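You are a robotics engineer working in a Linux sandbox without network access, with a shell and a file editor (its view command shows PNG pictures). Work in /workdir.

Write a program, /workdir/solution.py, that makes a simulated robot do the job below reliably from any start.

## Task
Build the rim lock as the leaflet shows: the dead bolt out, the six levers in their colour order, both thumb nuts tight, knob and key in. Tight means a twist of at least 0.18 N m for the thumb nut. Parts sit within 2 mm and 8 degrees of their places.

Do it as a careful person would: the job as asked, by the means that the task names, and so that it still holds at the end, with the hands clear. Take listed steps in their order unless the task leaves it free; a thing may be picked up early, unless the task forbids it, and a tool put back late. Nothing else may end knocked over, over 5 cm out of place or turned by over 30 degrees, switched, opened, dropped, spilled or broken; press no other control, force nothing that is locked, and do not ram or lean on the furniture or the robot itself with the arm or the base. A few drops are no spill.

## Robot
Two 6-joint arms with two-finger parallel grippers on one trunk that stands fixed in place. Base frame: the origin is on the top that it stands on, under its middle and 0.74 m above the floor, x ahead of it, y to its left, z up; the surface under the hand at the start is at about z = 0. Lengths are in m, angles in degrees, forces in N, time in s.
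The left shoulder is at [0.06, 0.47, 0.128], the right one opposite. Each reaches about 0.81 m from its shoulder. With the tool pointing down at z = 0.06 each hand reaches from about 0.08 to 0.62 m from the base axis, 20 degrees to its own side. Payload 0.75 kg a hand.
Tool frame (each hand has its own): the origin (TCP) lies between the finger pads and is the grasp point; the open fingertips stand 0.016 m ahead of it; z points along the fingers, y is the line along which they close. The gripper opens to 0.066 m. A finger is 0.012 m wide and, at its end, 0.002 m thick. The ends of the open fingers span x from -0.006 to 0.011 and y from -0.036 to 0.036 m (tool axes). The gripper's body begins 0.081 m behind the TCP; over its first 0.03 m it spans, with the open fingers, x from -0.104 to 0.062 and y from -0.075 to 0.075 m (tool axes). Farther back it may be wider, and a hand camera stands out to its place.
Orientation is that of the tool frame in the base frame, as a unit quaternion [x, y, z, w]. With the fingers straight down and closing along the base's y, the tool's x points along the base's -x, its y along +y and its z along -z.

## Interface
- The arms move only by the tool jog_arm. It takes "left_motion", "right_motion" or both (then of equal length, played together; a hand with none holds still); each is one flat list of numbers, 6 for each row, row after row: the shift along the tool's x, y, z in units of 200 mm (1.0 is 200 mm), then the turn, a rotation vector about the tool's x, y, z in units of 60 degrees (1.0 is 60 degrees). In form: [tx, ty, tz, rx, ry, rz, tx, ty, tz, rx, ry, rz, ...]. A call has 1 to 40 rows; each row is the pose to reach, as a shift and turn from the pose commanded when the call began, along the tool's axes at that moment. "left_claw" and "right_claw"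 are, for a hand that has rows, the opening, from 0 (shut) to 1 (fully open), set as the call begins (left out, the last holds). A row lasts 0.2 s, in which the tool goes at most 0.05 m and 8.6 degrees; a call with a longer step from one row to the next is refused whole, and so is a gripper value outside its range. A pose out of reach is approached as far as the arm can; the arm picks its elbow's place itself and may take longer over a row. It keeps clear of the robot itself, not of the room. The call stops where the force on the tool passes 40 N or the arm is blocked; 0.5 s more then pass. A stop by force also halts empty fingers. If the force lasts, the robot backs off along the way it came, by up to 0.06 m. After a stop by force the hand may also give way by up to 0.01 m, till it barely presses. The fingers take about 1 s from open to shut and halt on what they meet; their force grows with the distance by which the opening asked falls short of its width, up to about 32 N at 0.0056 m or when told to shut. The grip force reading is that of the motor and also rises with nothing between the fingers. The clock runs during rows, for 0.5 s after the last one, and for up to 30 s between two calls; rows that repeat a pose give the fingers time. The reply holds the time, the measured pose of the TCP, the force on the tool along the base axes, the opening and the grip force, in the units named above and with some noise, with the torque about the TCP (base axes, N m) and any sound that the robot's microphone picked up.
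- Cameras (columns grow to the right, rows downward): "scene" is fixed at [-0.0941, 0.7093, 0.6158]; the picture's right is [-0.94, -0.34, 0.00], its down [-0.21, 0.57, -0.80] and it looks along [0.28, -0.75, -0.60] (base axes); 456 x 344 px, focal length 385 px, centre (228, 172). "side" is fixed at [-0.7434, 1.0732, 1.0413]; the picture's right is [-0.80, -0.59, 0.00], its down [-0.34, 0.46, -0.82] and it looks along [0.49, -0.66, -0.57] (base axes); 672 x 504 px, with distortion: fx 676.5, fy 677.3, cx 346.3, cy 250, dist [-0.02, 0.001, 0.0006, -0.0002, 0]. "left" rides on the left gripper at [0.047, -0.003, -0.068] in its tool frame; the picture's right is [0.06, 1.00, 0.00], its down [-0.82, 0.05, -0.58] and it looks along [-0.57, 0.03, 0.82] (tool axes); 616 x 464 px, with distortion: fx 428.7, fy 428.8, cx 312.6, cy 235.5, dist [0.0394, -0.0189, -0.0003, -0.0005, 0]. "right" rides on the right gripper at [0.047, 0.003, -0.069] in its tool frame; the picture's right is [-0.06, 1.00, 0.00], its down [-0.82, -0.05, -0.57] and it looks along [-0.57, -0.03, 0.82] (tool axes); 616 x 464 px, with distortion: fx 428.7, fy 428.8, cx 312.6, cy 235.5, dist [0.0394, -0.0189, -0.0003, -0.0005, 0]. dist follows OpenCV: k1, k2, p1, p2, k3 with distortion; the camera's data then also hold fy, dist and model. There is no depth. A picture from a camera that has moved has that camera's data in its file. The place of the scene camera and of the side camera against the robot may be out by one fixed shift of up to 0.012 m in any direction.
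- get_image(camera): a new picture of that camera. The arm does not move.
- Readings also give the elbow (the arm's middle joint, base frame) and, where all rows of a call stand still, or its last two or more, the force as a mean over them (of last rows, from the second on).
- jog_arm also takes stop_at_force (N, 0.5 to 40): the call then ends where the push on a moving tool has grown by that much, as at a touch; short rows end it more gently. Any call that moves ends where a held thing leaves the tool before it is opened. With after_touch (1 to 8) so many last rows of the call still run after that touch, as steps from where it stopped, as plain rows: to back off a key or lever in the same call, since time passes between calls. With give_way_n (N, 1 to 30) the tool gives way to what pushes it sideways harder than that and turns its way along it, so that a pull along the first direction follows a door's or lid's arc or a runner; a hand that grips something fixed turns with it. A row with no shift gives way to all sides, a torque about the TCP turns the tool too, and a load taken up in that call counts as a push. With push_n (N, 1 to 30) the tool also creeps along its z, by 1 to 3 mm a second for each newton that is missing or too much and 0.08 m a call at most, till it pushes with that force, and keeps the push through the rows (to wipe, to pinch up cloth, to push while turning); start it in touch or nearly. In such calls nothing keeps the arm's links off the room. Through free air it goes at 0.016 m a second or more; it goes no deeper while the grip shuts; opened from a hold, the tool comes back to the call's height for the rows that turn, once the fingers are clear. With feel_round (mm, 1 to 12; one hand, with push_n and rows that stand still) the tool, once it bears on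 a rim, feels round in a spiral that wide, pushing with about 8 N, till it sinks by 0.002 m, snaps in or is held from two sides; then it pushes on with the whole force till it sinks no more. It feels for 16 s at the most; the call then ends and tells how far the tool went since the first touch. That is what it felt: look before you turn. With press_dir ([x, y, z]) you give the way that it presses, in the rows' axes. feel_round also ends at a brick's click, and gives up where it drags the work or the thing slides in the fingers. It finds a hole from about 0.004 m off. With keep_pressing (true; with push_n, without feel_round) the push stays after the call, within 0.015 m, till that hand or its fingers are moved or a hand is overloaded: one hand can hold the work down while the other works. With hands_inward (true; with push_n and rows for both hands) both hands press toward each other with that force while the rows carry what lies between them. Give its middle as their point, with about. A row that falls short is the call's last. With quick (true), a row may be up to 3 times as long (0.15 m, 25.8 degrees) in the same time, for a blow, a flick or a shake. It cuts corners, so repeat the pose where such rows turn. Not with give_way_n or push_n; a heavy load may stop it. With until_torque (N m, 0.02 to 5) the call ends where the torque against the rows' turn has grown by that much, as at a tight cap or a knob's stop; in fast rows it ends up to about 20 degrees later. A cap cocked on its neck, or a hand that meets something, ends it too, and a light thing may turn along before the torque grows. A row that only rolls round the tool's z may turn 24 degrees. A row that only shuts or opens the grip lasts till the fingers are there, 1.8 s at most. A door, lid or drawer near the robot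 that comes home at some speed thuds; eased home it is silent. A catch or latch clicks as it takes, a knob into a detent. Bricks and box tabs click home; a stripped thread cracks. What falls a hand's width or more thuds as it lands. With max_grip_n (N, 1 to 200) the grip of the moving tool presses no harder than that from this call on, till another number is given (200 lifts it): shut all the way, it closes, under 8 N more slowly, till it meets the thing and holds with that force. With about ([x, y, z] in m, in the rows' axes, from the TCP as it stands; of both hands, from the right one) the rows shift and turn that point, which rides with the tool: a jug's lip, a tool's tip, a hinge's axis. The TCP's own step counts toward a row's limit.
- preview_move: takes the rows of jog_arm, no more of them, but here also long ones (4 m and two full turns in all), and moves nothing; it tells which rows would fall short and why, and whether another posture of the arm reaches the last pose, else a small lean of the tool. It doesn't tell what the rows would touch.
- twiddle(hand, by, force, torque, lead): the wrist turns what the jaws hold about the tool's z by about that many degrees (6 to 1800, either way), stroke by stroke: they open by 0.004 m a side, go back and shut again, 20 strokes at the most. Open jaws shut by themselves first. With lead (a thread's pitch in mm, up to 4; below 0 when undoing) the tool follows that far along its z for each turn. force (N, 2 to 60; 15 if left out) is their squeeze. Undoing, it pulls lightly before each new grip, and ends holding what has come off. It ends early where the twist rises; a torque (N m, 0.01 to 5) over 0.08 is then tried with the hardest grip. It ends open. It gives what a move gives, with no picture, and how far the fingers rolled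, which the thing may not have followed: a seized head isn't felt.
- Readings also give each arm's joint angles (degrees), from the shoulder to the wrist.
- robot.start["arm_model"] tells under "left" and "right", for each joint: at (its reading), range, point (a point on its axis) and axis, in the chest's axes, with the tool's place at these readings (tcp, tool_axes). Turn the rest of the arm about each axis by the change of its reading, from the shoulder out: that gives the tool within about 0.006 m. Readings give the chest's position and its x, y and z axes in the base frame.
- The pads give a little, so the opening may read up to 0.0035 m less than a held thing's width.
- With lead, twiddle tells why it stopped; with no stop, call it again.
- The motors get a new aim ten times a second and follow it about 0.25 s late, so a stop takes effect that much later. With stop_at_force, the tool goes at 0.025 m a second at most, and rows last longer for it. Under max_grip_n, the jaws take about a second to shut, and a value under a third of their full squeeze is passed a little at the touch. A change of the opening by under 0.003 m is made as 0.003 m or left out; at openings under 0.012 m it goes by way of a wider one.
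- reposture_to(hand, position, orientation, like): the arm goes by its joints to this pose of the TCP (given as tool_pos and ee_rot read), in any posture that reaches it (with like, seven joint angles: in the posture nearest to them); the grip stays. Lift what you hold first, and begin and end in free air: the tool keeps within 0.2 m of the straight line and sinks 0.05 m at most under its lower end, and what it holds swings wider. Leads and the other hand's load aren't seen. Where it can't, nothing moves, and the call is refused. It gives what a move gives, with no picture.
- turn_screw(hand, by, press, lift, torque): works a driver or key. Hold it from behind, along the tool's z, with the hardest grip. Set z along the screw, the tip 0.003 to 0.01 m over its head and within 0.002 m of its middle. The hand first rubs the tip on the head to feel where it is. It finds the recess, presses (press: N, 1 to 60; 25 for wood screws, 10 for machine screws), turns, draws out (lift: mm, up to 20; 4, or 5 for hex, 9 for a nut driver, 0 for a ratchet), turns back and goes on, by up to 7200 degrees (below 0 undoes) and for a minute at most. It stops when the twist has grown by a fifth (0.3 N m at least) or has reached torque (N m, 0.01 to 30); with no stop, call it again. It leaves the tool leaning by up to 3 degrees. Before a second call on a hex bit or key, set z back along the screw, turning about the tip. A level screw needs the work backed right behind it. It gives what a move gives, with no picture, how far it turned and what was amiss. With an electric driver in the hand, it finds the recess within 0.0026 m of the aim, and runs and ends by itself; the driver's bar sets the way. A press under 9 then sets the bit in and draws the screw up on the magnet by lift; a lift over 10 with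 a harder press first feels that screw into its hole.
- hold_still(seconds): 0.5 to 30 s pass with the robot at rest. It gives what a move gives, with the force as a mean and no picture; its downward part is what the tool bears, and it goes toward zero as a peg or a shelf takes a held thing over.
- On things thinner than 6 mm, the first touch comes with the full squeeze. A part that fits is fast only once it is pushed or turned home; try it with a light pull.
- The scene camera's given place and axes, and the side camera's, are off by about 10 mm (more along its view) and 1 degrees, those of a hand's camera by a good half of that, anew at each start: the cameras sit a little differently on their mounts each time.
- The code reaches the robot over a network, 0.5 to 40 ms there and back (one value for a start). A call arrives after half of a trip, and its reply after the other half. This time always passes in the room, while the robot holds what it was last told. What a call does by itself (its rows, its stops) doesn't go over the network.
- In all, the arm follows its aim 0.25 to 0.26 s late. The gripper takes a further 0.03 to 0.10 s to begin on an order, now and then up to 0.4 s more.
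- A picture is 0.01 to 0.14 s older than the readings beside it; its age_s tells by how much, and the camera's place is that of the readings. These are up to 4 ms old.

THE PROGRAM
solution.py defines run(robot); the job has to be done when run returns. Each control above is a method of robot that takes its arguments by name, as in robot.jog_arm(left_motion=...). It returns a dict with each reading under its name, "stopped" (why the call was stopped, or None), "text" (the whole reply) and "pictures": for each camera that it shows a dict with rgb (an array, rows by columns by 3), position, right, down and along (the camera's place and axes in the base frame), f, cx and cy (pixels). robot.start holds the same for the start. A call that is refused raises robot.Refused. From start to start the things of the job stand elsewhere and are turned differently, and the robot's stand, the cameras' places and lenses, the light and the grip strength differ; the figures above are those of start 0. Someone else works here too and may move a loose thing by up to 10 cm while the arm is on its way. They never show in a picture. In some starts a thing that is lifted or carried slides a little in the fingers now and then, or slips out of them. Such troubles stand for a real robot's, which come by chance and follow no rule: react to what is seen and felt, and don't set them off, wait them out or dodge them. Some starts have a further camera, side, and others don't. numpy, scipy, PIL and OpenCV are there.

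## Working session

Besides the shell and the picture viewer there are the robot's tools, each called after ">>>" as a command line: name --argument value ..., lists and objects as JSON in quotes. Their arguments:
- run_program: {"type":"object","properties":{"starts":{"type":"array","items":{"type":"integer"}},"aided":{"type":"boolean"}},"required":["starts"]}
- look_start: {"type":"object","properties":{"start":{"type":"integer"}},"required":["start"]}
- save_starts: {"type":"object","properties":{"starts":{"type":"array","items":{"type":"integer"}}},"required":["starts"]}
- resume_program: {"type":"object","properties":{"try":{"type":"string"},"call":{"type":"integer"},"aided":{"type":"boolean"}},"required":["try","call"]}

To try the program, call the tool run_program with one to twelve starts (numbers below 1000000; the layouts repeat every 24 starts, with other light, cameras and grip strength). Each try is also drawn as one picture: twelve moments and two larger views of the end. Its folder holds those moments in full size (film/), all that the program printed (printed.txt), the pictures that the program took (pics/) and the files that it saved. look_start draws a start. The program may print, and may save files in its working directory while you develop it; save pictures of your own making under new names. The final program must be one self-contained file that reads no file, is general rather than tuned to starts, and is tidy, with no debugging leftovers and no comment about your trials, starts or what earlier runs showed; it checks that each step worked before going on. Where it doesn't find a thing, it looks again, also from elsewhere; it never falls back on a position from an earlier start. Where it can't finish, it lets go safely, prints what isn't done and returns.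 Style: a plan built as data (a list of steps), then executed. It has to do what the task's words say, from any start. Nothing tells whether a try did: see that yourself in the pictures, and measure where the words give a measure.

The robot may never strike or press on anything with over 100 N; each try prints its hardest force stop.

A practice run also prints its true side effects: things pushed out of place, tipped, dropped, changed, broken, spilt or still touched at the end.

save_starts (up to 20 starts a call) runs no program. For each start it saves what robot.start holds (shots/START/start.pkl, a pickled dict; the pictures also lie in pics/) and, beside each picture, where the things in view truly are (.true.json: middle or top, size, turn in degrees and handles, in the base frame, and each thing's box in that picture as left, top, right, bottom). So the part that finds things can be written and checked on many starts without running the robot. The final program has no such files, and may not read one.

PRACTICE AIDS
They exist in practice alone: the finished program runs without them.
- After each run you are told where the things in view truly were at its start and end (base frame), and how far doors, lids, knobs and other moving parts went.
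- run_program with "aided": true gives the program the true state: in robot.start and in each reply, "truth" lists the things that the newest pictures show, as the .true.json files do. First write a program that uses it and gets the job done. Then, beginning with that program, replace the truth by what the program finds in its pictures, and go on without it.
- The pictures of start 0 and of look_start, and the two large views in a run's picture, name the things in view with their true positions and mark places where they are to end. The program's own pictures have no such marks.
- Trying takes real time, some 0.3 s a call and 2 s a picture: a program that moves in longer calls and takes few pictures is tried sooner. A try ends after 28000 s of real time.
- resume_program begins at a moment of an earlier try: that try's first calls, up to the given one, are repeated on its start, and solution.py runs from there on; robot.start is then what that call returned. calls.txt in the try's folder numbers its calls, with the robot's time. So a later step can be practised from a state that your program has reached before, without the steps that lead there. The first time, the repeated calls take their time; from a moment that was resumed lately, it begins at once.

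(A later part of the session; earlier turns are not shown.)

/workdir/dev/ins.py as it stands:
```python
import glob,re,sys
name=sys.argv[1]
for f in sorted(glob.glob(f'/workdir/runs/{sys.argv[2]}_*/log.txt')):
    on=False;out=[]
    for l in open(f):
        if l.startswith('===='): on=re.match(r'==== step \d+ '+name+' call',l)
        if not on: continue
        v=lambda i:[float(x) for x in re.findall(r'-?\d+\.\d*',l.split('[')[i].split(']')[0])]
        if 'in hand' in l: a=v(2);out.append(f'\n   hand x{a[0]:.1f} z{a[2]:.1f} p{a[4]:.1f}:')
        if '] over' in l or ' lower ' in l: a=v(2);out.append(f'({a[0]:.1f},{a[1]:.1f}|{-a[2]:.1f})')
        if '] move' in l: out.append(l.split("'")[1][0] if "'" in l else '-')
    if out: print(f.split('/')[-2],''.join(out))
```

```bash
cd /workdir && python3 dev/ins.py key 029 | cut -c1-200 | head -150
```

```text
029_start16 l
   hand x-0.2 z-0.1 p-0.2:(-0.4,-0.1|17.8)(0.0,-0.1|15.4)(0.2,-0.0|14.2)(0.3,-0.0|13.8)(0.0,-0.1|12.3)(-0.1,-0.1|10.9)(-0.1,-0.0|9.3)(0.3,0.1|7.8)(0.2,0.1|7.8)(0.6,0.2|6.6)(0.2,-0.0|4.1)(-0.1,-0.2|0.5
029_start26 r
   hand x0.3 z0.0 p-0.2:(-0.8,-0.3|17.9)(1.4,-0.1|15.6)(1.4,-0.1|15.6)(0.3,0.0|15.7)(-1.1,-0.6|5.9)(-0.2,-0.6|2.6)(0.5,-0.5|2.0)(0.3,-0.5|2.1)(0.2,-0.4|1.5)
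029_start29 r
   hand x-0.6 z-0.3 p0.8:(-0.8,0.2|18.0)(1.0,-0.4|16.2)(1.0,-0.4|16.2)(0.6,-0.1|16.1)(0.7,0.1|0.8)(0.8,0.1|0.8)
029_start31 r
   hand x0.4 z0.1 p-0.9:(-0.4,-0.2|19.9)(0.5,-0.2|16.4)(0.1,0.4|12.7)(0.8,-0.2|10.8)(0.8,0.4|5.4)(0.5,0.2|1.3)(0.7,0.1|1.4)
029_start41 r
   hand x0.0 z0.0 p-0.3:(0.8,0.1|19.2)(1.2,0.1|18.3)(-0.2,0.2|16.2)(-0.1,0.2|15.3)(-0.1,0.2|12.3)(0.3,0.3|10.9)(0.3,0.2|9.6)(-0.2,0.4|7.0)(0.7,0.1|2.4)(0.7,0.1|1.3)
029_start46 l
   hand x0.2 z-0.1 p-0.2:(-0.2,-0.2|17.8)(-0.6,-0.2|14.4)(-0.4,-0.2|11.4)(-0.2,-0.3|3.5)(-0.3,-0.4|0.6)
```

```bash
cd /workdir && cat src/00_head.py src/50_arm.py src/60_rig.py
```

```text
"""Builds the rim lock as its leaflet shows.  Lengths are in mm and angles in degrees."""
import collections
import functools
import heapq
import itertools

import cv2
import numpy as np
from scipy.optimize import least_squares
from scipy.spatial import ConvexHull
from scipy.spatial.transform import Rotation


# ---------------------------------------------------------------- poses

def turn(axis, angle):
    c, s = np.cos(np.radians(angle)), np.sin(np.radians(angle))
    i, j = (axis + 1) % 3, (axis + 2) % 3
    m = np.eye(4)
    m[i, i], m[i, j], m[j, i], m[j, j] = c, -s, s, c
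    return m


def rx(angle):
    return turn(0, angle)


def ry(angle):
    return turn(1, angle)


def rz(angle):
    return turn(2, angle)


def at(x, y, z):
    m = np.eye(4)
    m[:3, 3] = x, y, z
    return m


def pose(rotation, position):
    m = at(*position)
    m[:3, :3] = rotation[:3, :3]
    return m


def inv(m):
    return pose(m[:3, :3].T, -m[:3, :3].T @ m[:3, 3])


def apply(m, points):
    return np.asarray(points, float) @ m[:3, :3].T + m[:3, 3]


def from_step(step):
    """Pose from a shift and a rotation vector."""
    return pose(cv2.Rodrigues(np.radians(np.asarray(step[3:], float)))[0], step[:3])


def to_step(m):
    return np.r_[m[:3, 3], Rotation.from_matrix(m[:3, :3]).as_rotvec(degrees=True)]


def apart(one, other):
    """The distance and the angle between two poses."""
    return np.linalg.norm(to_step(inv(one) @ other).reshape(2, 3), axis=1)


def line(start, end, spacing=15):
    """Poses on the straight way from one pose to another, without the first."""
    step, count = to_step(inv(start) @ end), int(np.ceil(max(*apart(start, end) / (spacing, 10), 1e-6)))
    return [start @ from_step(step * (k + 1) / count) for k in range(count)]


def raised(place, height):
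    return at(0, 0, height) @ place


def carry(m):
    """Matrix that takes a small step in a thing's axes to the axes in which it has the pose m."""
    a = np.zeros((6, 6))
    a[:3, :3] = a[3:, 3:] = m[:3, :3]
    a[:3, 3:] = np.radians(np.cross(m[:3, 3], m[:3, :3].T).T)
    return a


def spread(*sigmas):
    return np.diag(np.square(np.array(sigmas, float)))


def unit(v):
    return v / np.maximum(np.linalg.norm(v, axis=-1, keepdims=True), 1e-12)


def heading(m):
    return np.degrees(np.arctan2(m[1, 0], m[0, 0]))


def lean(m):
    return np.degrees(np.arccos(np.clip(m[2, 2], -1, 1)))


def wrap(angle, period=360):
    return (angle + period / 2) % period - period / 2


# ---------------------------------------------------------------- arms

class Snag(Exception):
    """Something went wrong that another go may mend."""


class Lost(Exception):
    """Something went wrong that no further go will mend."""


FULL_OPENING = 66.0
CAUTION = 3  # room to spare between the hand and the arm's base, until the robot asks for more
JOINT_SCATTER = 0.15  # of the place where a joint comes to rest
STICKY = np.array([1, 1, 1, 0, 0, 1], bool)  # joints whose friction holds them while others move
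JOINT_SETS = [np.flatnonzero((a, b, c, 1, 1, d)) for a, b, c, d in itertools.product((0, 1), repeat=4)]


class Arm:
    """Drives one arm in a closed loop on its readings.  Its poses are true ones, as far as they are calibrated."""

    def __init__(self, rig, side):
        self.rig, self.side = rig, side
        self.offsets = np.zeros(15)  # shift of the shoulder, zeros of the joints, step from the tool to the hand
        self.fix = np.eye(4)  # what the last picture adds to that
        # A joint stands while its aim leads it by less than a dead band: the band's middle and half width.
        self.band = np.array([(0, 0.27), (-1.0, 0.72), (-0.45, 0.42), (0, 0.1), (0, 0.15), (0, 0.4)])
        self.band_cov = np.array([spread(*s) for s in ((.1, .1), (.5, .2), (.3, .12), (.05, .03), (.1, .05), (.1, .1))])
        self.q = self.aim = self.width = self.force = self.twist = None
        self.camera = self.camera_cov = None  # the camera in the hand, as its pictures of the fingers have it
        self.held = self.in_hand = self.hold_width = None
        self.gripping = False
        self.caution = CAUTION

    def read(self, reply):
        q = np.array(reply[self.side + "_joint angles"])[[0, 1, 3, 4, 5, 6]] * JOINT_SIGN[self.side]
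        tool = pose(Rotation.from_quat(reply[self.side + "_ee_rot"]).as_matrix(),
                    np.array(reply[self.side + "_tool_pos"]) * 1000)
        frames, weights = links(self.side, q), np.repeat([1 / 0.1, 1 / 0.06], 3)
        rates = joint_rates(frames, frames[-1]) * weights[:, None]
        miss = to_step(inv(frames[-1]) @ tool) * weights
        self.q = q + np.linalg.solve(rates.T @ rates + np.eye(6) / 0.03 ** 2, rates.T @ miss)
        self.width = reply[self.side + "_grip_width"] * 1000
        self.force = np.array(reply[self.side + "_contact_force"])
        self.twist = -tool[:3, 2] @ reply[self.side + "_wrist_torque"]

    def chain(self, q):
        """The true frames of the links and of the hand, for a reading."""
        frames = [at(*self.offsets[:3]) @ f for f in links(self.side, q + self.offsets[3:9])]
        return frames[:6] + [frames[6] @ from_step(self.offsets[9:])]

    @property
    def hand(self):
        return self.fix @ self.chain(self.q)[-1]

    @property
    def lost_hold(self):
        return self.width < self.hold_width - min(3, self.hold_width / 2)

    def bulk(self, opening=None):
        """The hand, at least as wide as this opening, with what it holds."""
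        shape = Shape().add(hand_bulk(round(max(self.width, opening or 0))))
        return shape.add(self.held.shape, self.in_hand, edges=False) if self.held else shape

    def joints_for(self, hand):
        tool = at(*-self.offsets[:3]) @ inv(self.fix) @ hand @ inv(from_step(self.offsets[9:]))
        q = joint_angles(self.side, tool)
        return None if q is None else q - self.offsets[3:9]

    def room_at(self, q):
        """Roughly how many degrees or millimetres a posture is from the limits of the joints and of the robot's body."""
        return -np.inf if q is None else min(joint_room(q), base_room(self.side, q) - self.caution)

    def take_aim(self):
        """Makes the robot's own aim a known one, with the arm staying where it is."""
        for _ in range(2):
            self.aim = self.q + self.band[:, 0]
            tool = tool_pose(self.side, self.aim)
            if not self.rig.call("reposture_to", hand=self.side, position=(tool[:3, 3] / 1000).tolist(),
                                 orientation=Rotation.from_matrix(tool[:3, :3]).as_quat().tolist())["stopped"]:
                break
        self.doubt_sag(0.15)

    def play(self, aims, opening=None, **options):
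        """Sends aims for the joints, one row each."""
        back = inv(tool_pose(self.side, self.aim))
        rows = [to_step(back @ tool_pose(self.side, aim)) / np.repeat([200, 60], 3) for aim in aims]
        options[self.side + "_motion"] = np.ravel(rows).tolist()
        if opening is not None:
            options[self.side + "_claw"] = float(np.clip(opening / FULL_OPENING, 0, 1))
            self.gripping = opening == 0
        reply = self.rig.call("jog_arm", **options)
        self.aim = aims[-1]
        if reply["stopped"]:
            self.take_aim()
            if "until_torque" in options and "torque" in reply["stopped"]:
                return False
            raise Snag("the arm was stopped: " + str(reply["stopped"]))
        if "out of reach" in reply["text"]:
            self.caution += 6 * ("body" in reply["text"])
            self.take_aim()
            raise Snag("the arm could not follow its way")
        return True

    def roll(self, angle, stride, **options):
        """Turns the last joint to an angle in rows of a given stride; tells whether no torque ended that."""
        aims = np.linspace(self.aim, np.r_[self.aim[:5], angle], int(abs(angle - self.aim[5]) / stride) + 2)[1:]
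        aims = np.vstack([aims, aims[-1:]])
        return all(self.play(aims[k:k + 40], **options) for k in range(0, len(aims), 40))

    def check_arrival(self):
        if np.abs(self.aim - self.band[:, 0] - self.q).max() > 4:
            self.take_aim()
            raise Snag("the arm fell short of its aim")

    def doubt_sag(self, amount):
        self.band_cov[:, 0, 0] += (amount * np.array([0.3, 1, 0.7, 0.2, 0.5, 0.2])) ** 2

    def ways(self, change):
        return np.where(STICKY, np.sign(change), np.clip(change / 0.5, -1, 1))

    def aim_for(self, q, change):
        return q + self.band[:, 0] + self.ways(change) * self.band[:, 1]

    def learn_band(self, change, moved):
        """Takes in how far the aim leads each joint that went freely, or that should have gone and did not."""
        self.doubt_sag(0.03 + 0.01 * np.abs(moved[1:3]).sum())
        for j, way in enumerate(self.ways(change)):
            h = np.array([1, way])
            surprise = self.aim[j] - self.q[j] - h @ self.band[j]
            if not STICKY[j] or moved[j] * way > 0.08 or surprise * way > 0:
                gain = self.band_cov[j] @ h / (h @ self.band_cov[j] @ h + JOINT_SCATTER ** 2)
                self.band[j] += gain * np.clip(surprise, -0.8, 0.8)
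                self.band_cov[j] -= np.outer(gain, h @ self.band_cov[j])

    def follow(self, path, pace=1.0, free=True, taut=False, **options):
        """Moves through joint postures; if taut, the joints first take up their slack, so that they start together."""
        aims, before, last = [self.aim], self.q, self.q
        for q in path:
            change = np.where(np.abs(q - last) > 0.05, q - last, 0)
            if taut and q is path[0]:
                aims.append(self.aim_for(last, change))
            begin, end, last = aims[-1], self.aim_for(q, change), q
            coarse = [tool_pose(self.side, a) for a in np.linspace(begin, end, 7)]
            rows = 6 * np.max([apart(a, b) for a, b in zip(coarse, coarse[1:])], axis=0) / (45, 8) / pace
            aims += list(np.linspace(begin, end, int(np.ceil(rows.max() + 1e-6)) + 1)[1:])
        if len(aims) == 2 and np.abs(aims[1] - aims[0]).max() < 0.4:
            # the motors ignore so small a change, so slacken the shoulder's aim on the way
            aims.insert(1, aims[1] + [0, -0.4 if change[1] >= 0 else 0.4, 0, 0, 0, 0])
        aims += [aims[-1]] * (1 if len(aims) < 5 else 2)
        for k in range(1, len(aims), 20):
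            self.play(aims[k:k + 20], **options)
        if free:
            self.learn_band(change, self.q - before)

    def glide(self, goal, pace=0.25, **options):
        """Moves the hand along a straight line."""
        path = [self.joints_for(hand) for hand in line(self.hand, goal)]
        if min(map(joint_room, path)) < 0:
            raise Snag("a straight move leads out of reach")
        self.follow(path, pace, taut=True, **options)

    def lift(self, height, **options):
        """Raises the hand; close to the arm's base it backs off along its fingers instead."""
        goals = raised(self.hand, height), self.hand @ at(0, 0, -1.3 * height)
        self.glide(max(goals, key=lambda goal: min(8, self.room_at(self.joints_for(goal)))), **options)

    def work_fingers(self, opening, relax=True):
        """Opens or shuts the fingers; if relaxed first, no joint is then on the point of moving."""
        rest = self.q + self.band[:, 0] if relax else self.aim
        self.play([rest] * 3)
        self.play([rest] * 5, opening)

    def stir(self, tip, reach):
        """Wriggles a frame on the hand with the wrist, by up to reach in x, y and heading, while the arm bears on."""
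        frames = self.chain(self.q)
        rates = joint_rates(frames, frames[-1] @ tip)[[0, 1, 5], 3:]
        turns = np.linspace(0, 1, 17)[1:]
        moves = np.sin(np.pi * turns) ** 0.7 * np.array([np.cos(17 * turns), np.sin(17 * turns), np.sin(11 * turns)])
        wrist = np.linalg.lstsq(rates, moves * np.array(reach)[:, None], rcond=0.02)[0].T
        self.play([self.aim + np.r_[0, 0, 0, offset] for offset in wrist] + [self.aim])

    def feel(self, reach):
        """Has the robot feel round for a hole under what the hand holds, and press that down into it."""
        self.rig.call("jog_arm", push_n=5, feel_round=reach, press_dir=(-tool_pose(self.side, self.aim)[2, :3]).tolist(),
                      **{self.side + "_motion": [0.0] * 18})
        self.take_aim()

    def miss(self, goal, tip):
        """The step that is left for a frame on the hand, in the goal's axes."""
        return -to_step(inv(goal) @ self.hand @ tip)

    def posture_near(self, goal, tip, allowed):
        """A posture that takes a frame on the hand to a goal close by, with few joints: each adds its scatter."""
        frames = self.chain(self.q)
        rates = joint_rates(frames, frames[-1] @ tip) / np.array(allowed)[:, None]
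        miss, options = self.miss(goal, tip) / allowed, []
        for chosen in JOINT_SETS:
            a, q = rates[:, chosen], self.q.copy()
            step = np.linalg.solve(a.T @ a + 0.05 * np.eye(len(chosen)), a.T @ miss)
            q[chosen] += step
            options.append((np.sum((a @ step - miss) ** 2) + np.sum((a * JOINT_SCATTER) ** 2), q))
        return min(options, key=lambda option: option[0])[1]

    def nudge(self, goal, tip, allowed, press=0, **options):
        """Goes to a goal close by, and so far below it by the shoulder alone, which keeps a blocked hand from creeping."""
        q, frames = self.posture_near(goal, tip, allowed), self.chain(self.q)
        q[1] -= press / joint_rates(frames, at(*(frames[-1] @ tip)[:3, 3]))[2, 1]
        self.follow([q], pace=0.15, **options)

    def settle(self, goal, tip, allowed, goes=8, **options):
        """Nudges until the frame on the hand is as near the goal as allowed; tells whether it is."""
        for _ in range(goes):
            if np.all(np.abs(self.miss(goal, tip)) <= allowed):
                return True
            self.nudge(goal, tip, allowed, **options)
        return bool(np.all(np.abs(self.miss(goal, tip)) <= allowed))


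# ---------------------------------------------------------------- the robot in its room

LOW_CRUISE, CRUISE, HIGH_CRUISE = 55, 78, 170  # heights of travel: of a load, over all parts, and before the survey
PARK = {"left": at(200, 340, 230) @ DOWN, "right": at(200, -340, 230) @ DOWN}


class Thing:
    def __init__(self, name, shape, place=None):
        self.name, self.shape, self.place = name, shape, place
        self.seat = None  # its place in the case's axes, once it belongs to the lock


class Rig:
    """Both arms with their cameras, what stands round them, and the ways between."""

    def __init__(self, robot):
        self.robot = robot
        self.arms = [Arm(self, side) for side in SHOULDER]
        self.things = [Thing("stand", stand_bulk(), np.eye(4))]
        self.cruise = HIGH_CRUISE
        for arm in self.arms:
            arm.read(robot.start)

    def call(self, name, **arguments):
        try:
            reply = getattr(self.robot, name)(**arguments)
        except self.robot.Refused as refusal:
            raise Snag(f"{name} was refused: {refusal}")
        for arm in self.arms:
            arm.read(reply)
        return reply

    def picture(self, arm):
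        return View(self.robot.get_image(camera=arm.side)["pictures"][arm.side], arm)

    def find_camera(self, arm, view):
        """Learns from the fingers in a picture where the camera sits in the hand."""
        shape = fingers_shape(view.width)
        if arm.camera_cov is None:
            arm.camera = inv(tool_pose(arm.side, view.q)) @ view.given
            starts = [place for depth in range(-16, 17, 4)
                      for _, place in view.slide(shape, at(0, 0, depth) @ inv(arm.camera), 70)]
            fits = [view.fit(shape, start, spread(3, 3, 3, .5, .5, .5), reach=8) for start in starts]
            fit, cov = max(fits, key=lambda fit: fit.score), spread(5, 5, 5, .5, .5, .5)
        else:
            cov = arm.camera_cov + spread(.1, .1, .1, .02, .02, .02)
            fit = view.fit(shape, inv(arm.camera), cov, reach=3)
        if fit.score > 0.5:
            arm.camera, arm.camera_cov = inv(fit.place), np.linalg.inv(np.linalg.inv(cov) + fit.info)

    def standing(self, *without):
        """The things whose places are known and that no hand holds."""
        without += tuple(arm.held for arm in self.arms)
        return [thing for thing in self.things if thing.place is not None and thing not in without]

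    def room(self, arm, *without):
        """All that this arm must keep clear of, as one shape; the other hand counts as parked."""
        shape = Shape()
        for thing in self.standing(*without):
            shape.add(thing.shape, thing.place, edges=False)
        return shape.add(hand_bulk(FULL_OPENING), PARK[self.other(arm).side], edges=False)

    def other(self, arm):
        return self.arms[arm is self.arms[0]]

    def route(self, arm, start, goal, room, load):
        """Postures that lead up, across and down from one pose of the hand to another; None if there is no way."""
        def lowest(hand):
            return apply(hand, load.hull)[:, 2].min()

        step = to_step(inv(start) @ goal)
        near = np.linalg.norm((goal - start)[:2, 3]) < 40 and np.linalg.norm(step[3:]) < 25
        floor = min(lowest(start), lowest(goal))
        cruise = LOW_CRUISE if arm.held else self.cruise
        for level in (floor if near else max(floor, cruise)) + np.array([0, 15, 35, 65, 100, 150]):
            over = [raised(end, max(0, level - lowest(end))) for end in (start, goal)]
            up, down = line(start, over[0]), [over[1]] + line(over[1], goal)
            postures = [arm.joints_for(hand) for hand in up + down]
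            if min(map(arm.room_at, postures)) < min(1, arm.room_at(arm.q) - 3):
                continue
            a, b = postures[len(up) - 1:len(up) + 1]
            count = int(np.abs((b - a) * [2, 2, 2, 1, 1, 0.6]).max() / 5) + 2
            across = [arm.fix @ arm.chain(q)[-1] for q in np.linspace(a, b, count)]
            if (all(room.gap(load, hand) > 7 and lowest(hand) > level - 12 for hand in across)
                    and all(room.gap(load, hand) > min(0, room.gap(load, start)) - 1 for hand in up[:-1] + down[1:-1])):
                return postures
        return None

    def way_out(self, arm, hand, room, load):
        """Postures that shift the hand out of a tight spot step by step, and then park it; None if there are none."""
        least, park, seen, queue = min(3, room.gap(load, hand)), PARK[arm.side], set(), [(0, [(0, 0, 0)])]
        while queue and len(seen) < 700:
            shifts = heapq.heappop(queue)[1]
            rest = self.route(arm, at(*shifts[-1]) @ hand, park, room, load)
            if rest:
                return [arm.joints_for(at(*shift) @ hand) for shift in shifts] + rest
            for shift in set(itertools.product(*[(s - 12, s, s + 12) for s in shifts[-1]])) - seen:
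                seen.add(shift)
                there = at(*shift) @ hand
                if arm.room_at(arm.joints_for(there)) > 1 and (gap := room.gap(load, there)) > least:
                    heapq.heappush(queue, (0.3 * apart(there, park)[0] - min(gap, 40), shifts + [shift]))
        return None

    def way(self, arm, goal, opening=None):
        """A free route from where the hand is, if need be by open ground and round corners; None if there is none."""
        room, load = self.room(arm), arm.bulk(opening)
        path = self.route(arm, arm.hand, goal, room, load)
        for stop in PARK[arm.side], at(220, SHOULDER[arm.side][1] / 3, 220) @ DOWN:
            first = not path and self.route(arm, arm.hand, stop, room, load)
            second = first and self.route(arm, stop, goal, room, load)
            path = first + second if second else path
        back = not path and self.way_out(arm, goal, room, load)
        out = back and self.way_out(arm, arm.hand, room, load)
        return out + back[::-1] if out else path

    def travel(self, arm, goal, opening=None):
        if goal is not PARK[arm.side]:
            self.park(self.other(arm))
        arm.fix = np.eye(4)
        path = self.way(arm, goal, opening)
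        if path is None:
            raise Snag("there is no free way for the " + arm.side + " hand")
        arm.follow(path, opening=opening)
        arm.check_arrival()

    def park(self, arm):
        if np.linalg.norm((arm.hand - PARK[arm.side])[:3, 3]) > 40:
            self.travel(arm, PARK[arm.side])

    def look(self, point, distance, arms=None, azimuths=range(0, 360, 30), pitches=(-10, 15, -30), unlike=()):
        """Takes a picture of a point from a free pose, if it can from a direction unlike those of earlier views."""
        point, options = np.array(point, float), []
        for arm in arms or self.arms:
            room, load = self.room(arm), hand_bulk(FULL_OPENING)
            for azimuth, pitch, extra in itertools.product(azimuths, pitches, (0, 30, 70, 120)):
                hand = rz(azimuth) @ ry(pitch) @ rx(180)
                ray = (hand @ arm.camera)[:3, :3] @ unit(np.array([0, -0.17, 1]))
                eye = point - ray * (distance + extra)
                hand = at(*(eye - (hand @ arm.camera)[:3, 3])) @ hand
                q = arm.joints_for(hand)
                if arm.room_at(q) > 6 and q[2] > 25:
                    alike = max([ray @ unit(point - view.camera[:3, 3]) for view in unlike], default=0)
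                    cost = np.abs(q - arm.q).max() / 200 + extra / 60 + 8 * max(0, alike - 0.6) + abs(q[2] - 100) / 100
                    cost += 5 * (pitch < -25)
                    options.append((cost, arm, hand, eye, room, load))
        for _, arm, hand, eye, room, load in sorted(options, key=lambda option: option[0]):
            hidden = room.hides(eye, point[None] + 0.2 * distance * unit(eye - point))[0]
            if not hidden and room.gap(load, hand) > 12 and self.way(arm, hand, FULL_OPENING):
                try:
                    self.travel(arm, hand, None if arm.held else FULL_OPENING)
                except Snag:
                    return None
                return self.picture(arm)
        return None
```

```bash
cd /workdir && cat src/65_kinds.py src/75_planner.py
```

```text
# ---------------------------------------------------------------- the kinds of parts

class Grip:
    """Where the hand is in a part's axes, how wide the part is there, how little that is liked,
    and how far the part may lean when it is let go and yet come to stand (below zero: it is to be laid down)."""

    def __init__(self, place, width, cost=0.0, topple=8, edgewise=False):
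        self.place, self.width, self.cost, self.topple = place, width, cost, topple
        self.edgewise = edgewise  # held by its faces, the part cannot swing, but hardly shows against the lock
        self.slant = 180 - lean(place)
        self.pitch = np.degrees(np.arctan2(-place[2, 0], -place[2, 2]))  # of the part's foot toward the camera


def grips(point, width, depth, turns, pad=PAD_MIDDLE, **how):
    """Grips on a point of a part that lies this far behind the fingertips, turned so from straight down."""
    return [Grip(at(*point) @ turned @ rx(180) @ at(-pad, 0, depth - FINGER_TIP), width, **how) for turned in turns]


def spins(step):
    return [rz(angle) for angle in range(0, 360, step)]


def pitched(pitches, step=360):
    return [spin @ ry(pitch) for spin in spins(step) for pitch in pitches]


def slanted(*angles):
    """The hand leans toward the part's x, with its camera on either side."""
    return [ry(angle) @ spin for angle in angles for spin in spins(180)]


def bar_grips(x, z, width, depth, end):
    """Grips on a bar 17.5 high: from above, and to right it from its back or from a side."""
    found = grips((x, 0, z), width, depth, slanted(0)) + grips((x, 0, 6), width, 2, slanted(180), cost=3)
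    found += grips((x, 0, z), width, depth, slanted(-15, 15), cost=5)
    found += grips((end, 0, 8.75), width, 3, slanted(*OVERTURNED), cost=3, topple=68)
    for side in (1, -1):
        found += grips((x + 3, -6 * side, 8.75), 17.5, 3, [rx(90 * side) @ spin for spin in spins(180)], cost=3, topple=46)
    return found


def lever_grips():
    found = grips((49, 0, 1.25), 24, 2.5, slanted(0, 180)) + grips((14, 0, 1.25), 24, 2.5, slanted(0, 180), cost=1)
    for x, side in ((46, 1), (18, -1)):
        found += grips((x + 3 * side, 0, 1.25), 24, 2, slanted(-15, 15), cost=6)
        found += grips((x, 0, 1.25), 24, -1.5, slanted(*np.multiply(side, OVERTURNED)), cost=3, topple=72)
    return found


def end_grips(middle, length, turns, depth=2.5):
    """Grips on the ends of a round part that lies on its side, which serve only to move it."""
    return grips((0, 0, middle), length, depth, [turned @ rx(90) @ spin for turned in turns for spin in spins(180)],
                 cost=3, topple=0)


class Rest:
    """A way for a part to lie, at any heading: by itself, or leaning on something."""

    def __init__(self, tilt=0, rolls=(0,), period=360, leaning=False):
        self.poses, self.period, self.leaning = [rx(tilt) @ rz(roll) for roll in rolls], period, leaning

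    def turns(self, size):
        return [rz(yaw) @ tilted for tilted in self.poses for yaw in np.arange(0, self.period, min(15, 450 / size))]


def leaning(tilts, rolls=(0,)):
    return [Rest(tilt, rolls, leaning=True) for tilt in tilts]


class Kind:
    """A shape with its grips, the ways it may lie, the turns that leave it as it is, and a patch of its colour."""

    def __init__(self, shape, grips, tint, rests, twins=(np.eye(4),), patch=None, plain=0.45, blind=(), stacked=False):
        self.shape, self.tint, self.twins, self.rests = shape, np.array(tint), twins, rests
        self.blind = blind  # turns that hardly show from above
        self.stacked = stacked  # whether only its colour tells it from what it is laid on
        self.plain = plain  # how well it matches a picture at the least
        self.grips = [grip for grip in grips if shape.gap(hand_bulk(grip.width + 2), grip.place) > 0]
        self.patch = shape.corners[0] if patch is None else patch
        self.size = np.linalg.norm(np.ptp(shape.hull, axis=0))
        self.middle = (shape.hull.min(axis=0) + shape.hull.max(axis=0)) / 2
        self.round = len(twins) >= 24


class Part(Thing):
    def __init__(self, name, kind):
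        super().__init__(name, kind.shape)
        self.kind, self.cov, self.grip = kind, None, None
        self.sure = False  # whether it is still thought to lie at its place
        self.tried = []  # the arms and the poses of the hand with which it could not be taken
        self.step = self.base = None  # the step that fits it, and the thing that it is fitted to

    def seats(self):
        return [(0, self.base.place @ self.step.seat @ twin) for twin in self.kind.twins]


LEVER_TINTS = {"red": (0.95, -0.1, -0.35), "white": (0.05, -0.05, 0.55), "blue": (-0.35, 0.55, 0),
               "black": (0.05, 0, -0.5), "green": (-0.75, -0.5, 0.15), "purple": (0.45, 0.55, -0.15)}
ANY_PITCH, OVERTURNED, ANY_SIDE = range(-180, 180, 10), (125, 130, 135, 140), (0, 90, 180, 270)


def kinds():
    def flips(height):
        return spins(15) + [spin @ at(0, 0, height) @ rx(180) for spin in spins(15)]

    lever, patch = (lever_shape(), lever_grips()), np.c_[rectangle(10, 19, -8, 8), np.full(4, LEVER_THICKNESS)]
    flat = [Rest(), Rest(180)] + leaning((20, 160), ANY_SIDE)
    bar = flat + [Rest(90, (0, 180))]
    hub = [grip for spin in spins(15) for grip in grips((*FOLLOWER_HOLE, 9), 28, 3.5, [spin], cost=3 * abs(spin[0, 1]))]
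    coil = [grip for x, pitch in itertools.product((0, -9, 9), (0, -12, 12, -30, 30, -50, 50))
            for grip in grips((x, 0, 0), 9, 2, [ry(pitch)], cost=abs(x) / 2 + abs(pitch) / 5, topple=20)]
    return {
        **{colour + " lever": Kind(*lever, tint, flat, patch=patch, stacked=True) for colour, tint in LEVER_TINTS.items()},
        "dead bolt": Kind(dead_bolt_shape(), bar_grips(29, 14.5, 21.4, 3, 50), (0, 0, 0), bar),
        "key bush": Kind(ring_shape(6.96, 2.3, 0, 8.5),
                         grips((0, 0, 5), 13.9, 2.5, pitched(ANY_PITCH), topple=30) + end_grips(4.25, 8.5, spins(360))
                         + grips((0, 0, 8.5), 13.9, 2.5, pitched((-80, -65, 65, 80)), cost=3, topple=30),
                         (0.7, -0.6, -0.3), [Rest(period=1), Rest(90, period=180)] + leaning([50]), flips(8.5)),
        "packing washer": Kind(ring_shape(8, 3.34, 0, 2.5),
                               grips((0, 0, 1.25), 16, 2, pitched([0])) + end_grips(1.25, 2.5, spins(360), -2)
                               + grips((0, 0, 1.25), 16, 2, pitched((-50, -30, -12, 12, 30, 50)), cost=6, topple=40), (0, 0, 0),
                               [Rest(period=1)] + leaning([30]), flips(2.5), stacked=True),
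        "latch": Kind(latch_shape(), bar_grips(15, 16, 26, 2.2, 18) + grips((-41.8, 0, 14), 26, 3, slanted(0), cost=14)
                      + grips((-41.8, 0, 13), 5.8, 4, [rz(90), rz(-90)], cost=12), (0.35, -1.15, -0.5), bar),
        "latch spring": Kind(spring_shape(), coil, (0.15, -0.2, -1), [Rest(period=180)] + leaning((25, 45), [90]),
                             [spin @ rx(roll) for spin in spins(180) for roll in (0, -12, 12)], plain=0.3),
        "follower": Kind(follower_shape(),
                         grips((0, 0, 18), 16.5, 3, pitched(ANY_PITCH, 15)) + end_grips(9.7, 24.2, spins(15))
                         + grips((0, 0, 16), 16.5, 3, slanted(70, 80, 90, 100), topple=40), (-0.05, 0.05, 0),
                         [Rest(), Rest(180), Rest(90, [4]), Rest(90, [176]), Rest(120, [90])]
                         + leaning([90], (45, 90, 135)) + leaning([60], (0, 90, 180))),
        "cover": Kind(cover_shape(), hub, (0, 0, 0), [Rest()] + leaning([15], ANY_SIDE)),
        "thumb nut": Kind(nut_shape(), grips((0, 0, 8), 24.9, 3, pitched(ANY_PITCH), pad=0, topple=35), (0.2, -1, 0),
                          [Rest(period=1), Rest(180, period=1), Rest(90)] + leaning((30, 60, 120, 150)), spins(15)),
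        "key": Kind(key_shape(), grips((0, 0, 48), 4.1, 5, [rz(-90), rz(-90) @ ry(15)], edgewise=True)
                    + grips((0, 0, 48), 4.1, 5, [rz(90), rz(90) @ ry(15)], cost=1, edgewise=True)
                    + grips((0, 0, 45.5), 27.8, -0.7, slanted(-55, -50, -45, 45, 50, 55), cost=1, topple=-1)
                    + grips((0, 0, 49.5), 27.8, 1.7, slanted(-90, 90), cost=3, topple=-1)
                    + [grip for z in (16, 30) for grip in grips((0, 0, z), 6.8, 2.3, slanted(-90, 90), cost=4, topple=-1)],
                    (0, 0, 0),
                    [Rest(), Rest(90, (90, -90))] + leaning((70, 110), (90, -90))),
        "knob": Kind(knob_shape(), grips((0, 0, 58), 39.8, 4, pitched([*range(-36, 60, 12), -130, -80, 80, 130], 15), topple=-1),
                     (0, 0, -1), [Rest(period=90), Rest(73, (0, 45)), Rest(180, period=90)] + leaning((60, 85)), spins(90),
                     blind=[rz(angle) for angle in (-30, -15, 15, 30, 45)]),
    }




# ---------------------------------------------------------------- choosing grips

HOVER = 35  # from so far back the hand looks at what it is about to take
SKIMS = (0, 0), (1, 1.5), (2, 3)  # how far the fingers may stay short of a grip, and at what cost
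Reach = collections.namedtuple("Reach", "cost place opening short")  # the part, turned to suit the grip; the hand stays short
Move = collections.namedtuple("Move", "cost arm grip take leave")


def posture_cost(arm, hand, daring=0):
    """How awkward a pose of the hand is; None if the arm cannot work there."""
    tilt = 180 - lean(hand)
    q = arm.joints_for(hand) if tilt < 72 else None
    room = arm.room_at(q)
    if room < 4 - daring or joint_room(arm.joints_for(raised(hand, 45))) < 2:
        return None
    if arm.room_at(arm.joints_for(raised(hand @ at(0, 0, -HOVER), 20))) < 2:
        return None
    return (tilt / 30) ** 2 + max(0, 1 - room / 20) ** 2 * 4 + (max(0, 70 - q[2]) / 30) ** 2 + abs(q[5]) / 400


def ways_down(grip, before):
    """The ways in which a grip can put down a part that leant so before, best first, as (cost, its lean when let go,
    its lean at rest): so that it comes to stand, so that it lies a quarter turn nearer to that, or as it lay."""
    ways = [(angle / 12, angle, 0) for angle in range(0, grip.topple + 1, 4) if angle < grip.slant + 2]
    ways += [(25, 88, 88)] * int(before > 115 or grip.topple < 0) + [(40, before, before)]
    return sorted((cost + ((grip.slant - angle) / 30) ** 2, angle, end) for cost, angle, end in ways
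                  if abs(grip.slant - angle) < 70)


class Planner:
    """Chooses the arm and the grip with which a part can be both taken where it is and left somewhere else.

    daring: by how many millimetres the hand may have less room than usual when it takes the part.
    """

    def __init__(self, rig, bench, part, daring=0):
        self.rig, self.bench, self.part, self.daring = rig, bench, part, daring
        self.rooms = {arm: rig.room(arm, part) for arm in rig.arms}

    def ranked(self, arm, grip, places):
        def failures(hand):
            return sum(other is arm and np.all(apart(tried, hand) < (12, 35)) for other, tried in self.part.tried)

        costs = [(posture_cost(arm, place @ grip.place, self.daring), extra, place) for extra, place in places]
        return sorted([(cost + extra + 6 * failures(place @ grip.place), place) for cost, extra, place in costs
                       if cost is not None], key=lambda option: option[0])

    def best(self, arm, grip, ranked, margins, shorts, least_gap=0.5):
        """The cheapest of the ranked places at which the hand has room, opened by a margin and short by a height."""
        room, best = self.rooms[arm], None
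        for cost, place in ranked:
            for (k, margin), (short, extra) in itertools.product(enumerate(margins), shorts):
                opening, hand = min(FULL_OPENING, grip.width + 2 * margin), raised(place, short) @ grip.place
                least = cost + 0.4 * k + extra
                if best and least >= best.cost:
                    continue
                gap = room.gap(hand_bulk(opening), hand)
                total = least + 0.5 * max(0, 3 - gap)
                if gap > least_gap and (not best or total < best.cost):
                    ways = raised(hand, 15), raised(hand, 40), hand @ at(0, 0, -HOVER)
                    shuts = room.gap(hand_bulk(grip.width + 1), hand) > least_gap - 1
                    if shuts and all(room.gap(hand_bulk(opening), way) > least_gap for way in ways):
                        best = Reach(total, place, opening, short)
        return best

    def leave(self, arm, grip, targets, most_drop):
        """The best way to leave the part at a target; for one that is in the hand, less room will do."""
        drops = [(drop, drop / 4) for drop in (0, 1.5, 3, 5, 7, 9.5, 11, 12.5) if drop <= most_drop]
        margins, least_gap = ((3, 2, 1.2), 0) if arm.held else ((3, 2), 0.5)
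        return self.best(arm, grip, self.ranked(arm, grip, targets), margins, drops, least_gap)

    def plan(self, source, grips, targets, most_drop):
        """The best Move, or None; targets gives (cost, place) for all places where a grip may leave the part."""
        sources, options, best = [(0, source @ twin) for twin in self.part.kind.twins], [], None
        for arm, grip in itertools.product(self.rig.arms, grips):
            takes = self.ranked(arm, grip, sources)
            places = takes and targets(grip)
            if places:
                options.append((grip.cost + takes[0][0] + min(cost for cost, _ in places), arm, grip, takes, places))
        for least, arm, grip, takes, places in sorted(options, key=lambda option: option[0]):
            if best and least >= best.cost:
                break
            take = self.best(arm, grip, takes, (7, 4.5, 2.5, 1.5)[:3 + (self.daring > 0)], SKIMS, 0.5 - self.daring)
            leave = take and self.leave(arm, grip, places, most_drop)
            if leave and (not best or grip.cost + take.cost + leave.cost < best.cost):
                best = Move(grip.cost + take.cost + leave.cost, arm, grip, take, leave)
        return best

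    def direct(self, source):
        """The best Move that takes the part from a place straight to its seat."""
        part = self.part
        return self.plan(source, list(filter(part.step.allows, part.kind.grips)), lambda grip: part.seats(), part.step.drop)

    def roundabout(self):
        """The best Move that takes the part to a free spot."""
        return self.plan(self.part.place, self.part.kind.grips, self.resting_places, 5)

    def free_spots(self):
        """Points on the table between the boards that are far from everything, as (cost, point)."""
        fixed, reach = [self.bench.jig, *self.bench.boards], self.part.kind.size / 2
        table = ConvexHull(np.vstack([apply(thing.place, thing.shape.hull)[:, :2] for thing in fixed])).equations
        post, spots = Shape().rod(0, 0, 0.5, 1, 40), []
        for x, y in itertools.product(range(100, 401, 15), range(-330, 331, 15)):
            if (table @ (x, y, 1)).max() < -10:
                gap = min(thing.shape.gap(post, inv(thing.place) @ at(x, y, 0)) for thing in self.rig.standing(self.part)[1:])
                spots.append((max(0, 50 - gap + reach) / 15 + np.hypot(x - 260, y) / 300, gap, (x, y)))
        chosen = []
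        for cost, gap, point in sorted(spots):
            if gap > 0.7 * reach + 8 and all(np.hypot(*np.subtract(point, p)) > 50 for _, p in chosen):
                chosen.append((cost, point))
        return chosen[:8]

    def resting_places(self, grip):
        """Where a grip can let the part go on the table, as (cost, place)."""
        kind, back = self.part.kind, -grip.place[:3, 2]

        def tipped(angle):
            return ry(-angle) @ rz(-np.degrees(np.arctan2(back[1], back[0]))) @ at(*-kind.middle)

        places = []
        for cost, angle, end in ways_down(grip, lean(self.part.place))[:4]:
            low = kind.shape.hull[apply(tipped(angle), kind.shape.hull)[:, 2].argmin()]
            pivoted = at(*(apply(tipped(end), low) * (1, 1, 0) - apply(tipped(angle), low))) @ tipped(angle)
            places += [(cost + extra, at(*point, 0) @ spin @ pivoted) for extra, point in self.free_spots for spin in spins(45)]
        return places

    def handy(self, place):
        """Whether the part, lying so, can be fitted, or taken with a grip that brings it nearer to standing."""
        sources = [(0, place @ twin) for twin in self.part.kind.twins]
        grips = [grip for grip in self.part.kind.grips if any(end < lean(place) - 20 for *_, end in ways_down(grip, lean(place)))]
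        return self.direct(place) or any(self.best(arm, grip, self.ranked(arm, grip, sources), [4.5], SKIMS)
                                         for arm in self.rig.arms for grip in grips)

    def put_aside(self, arm, grip):
        """How to leave the part on the table so that it stands, or else so that the next grip gets further."""
        places, tried = self.resting_places(grip), []
        while len(tried) < 25 and (leave := self.leave(arm, grip, places, 7)):
            spot = at(*leave.place[:3, 3])
            if lean(leave.place) < grip.topple + 1 or all(self.handy(spot @ rz(a) @ inv(spot) @ leave.place) for a in (-12, 12)):
                return leave
            places = [(cost, place) for cost, place in places if place is not leave.place]
            tried.append(leave)
        return tried[0] if tried else None
```

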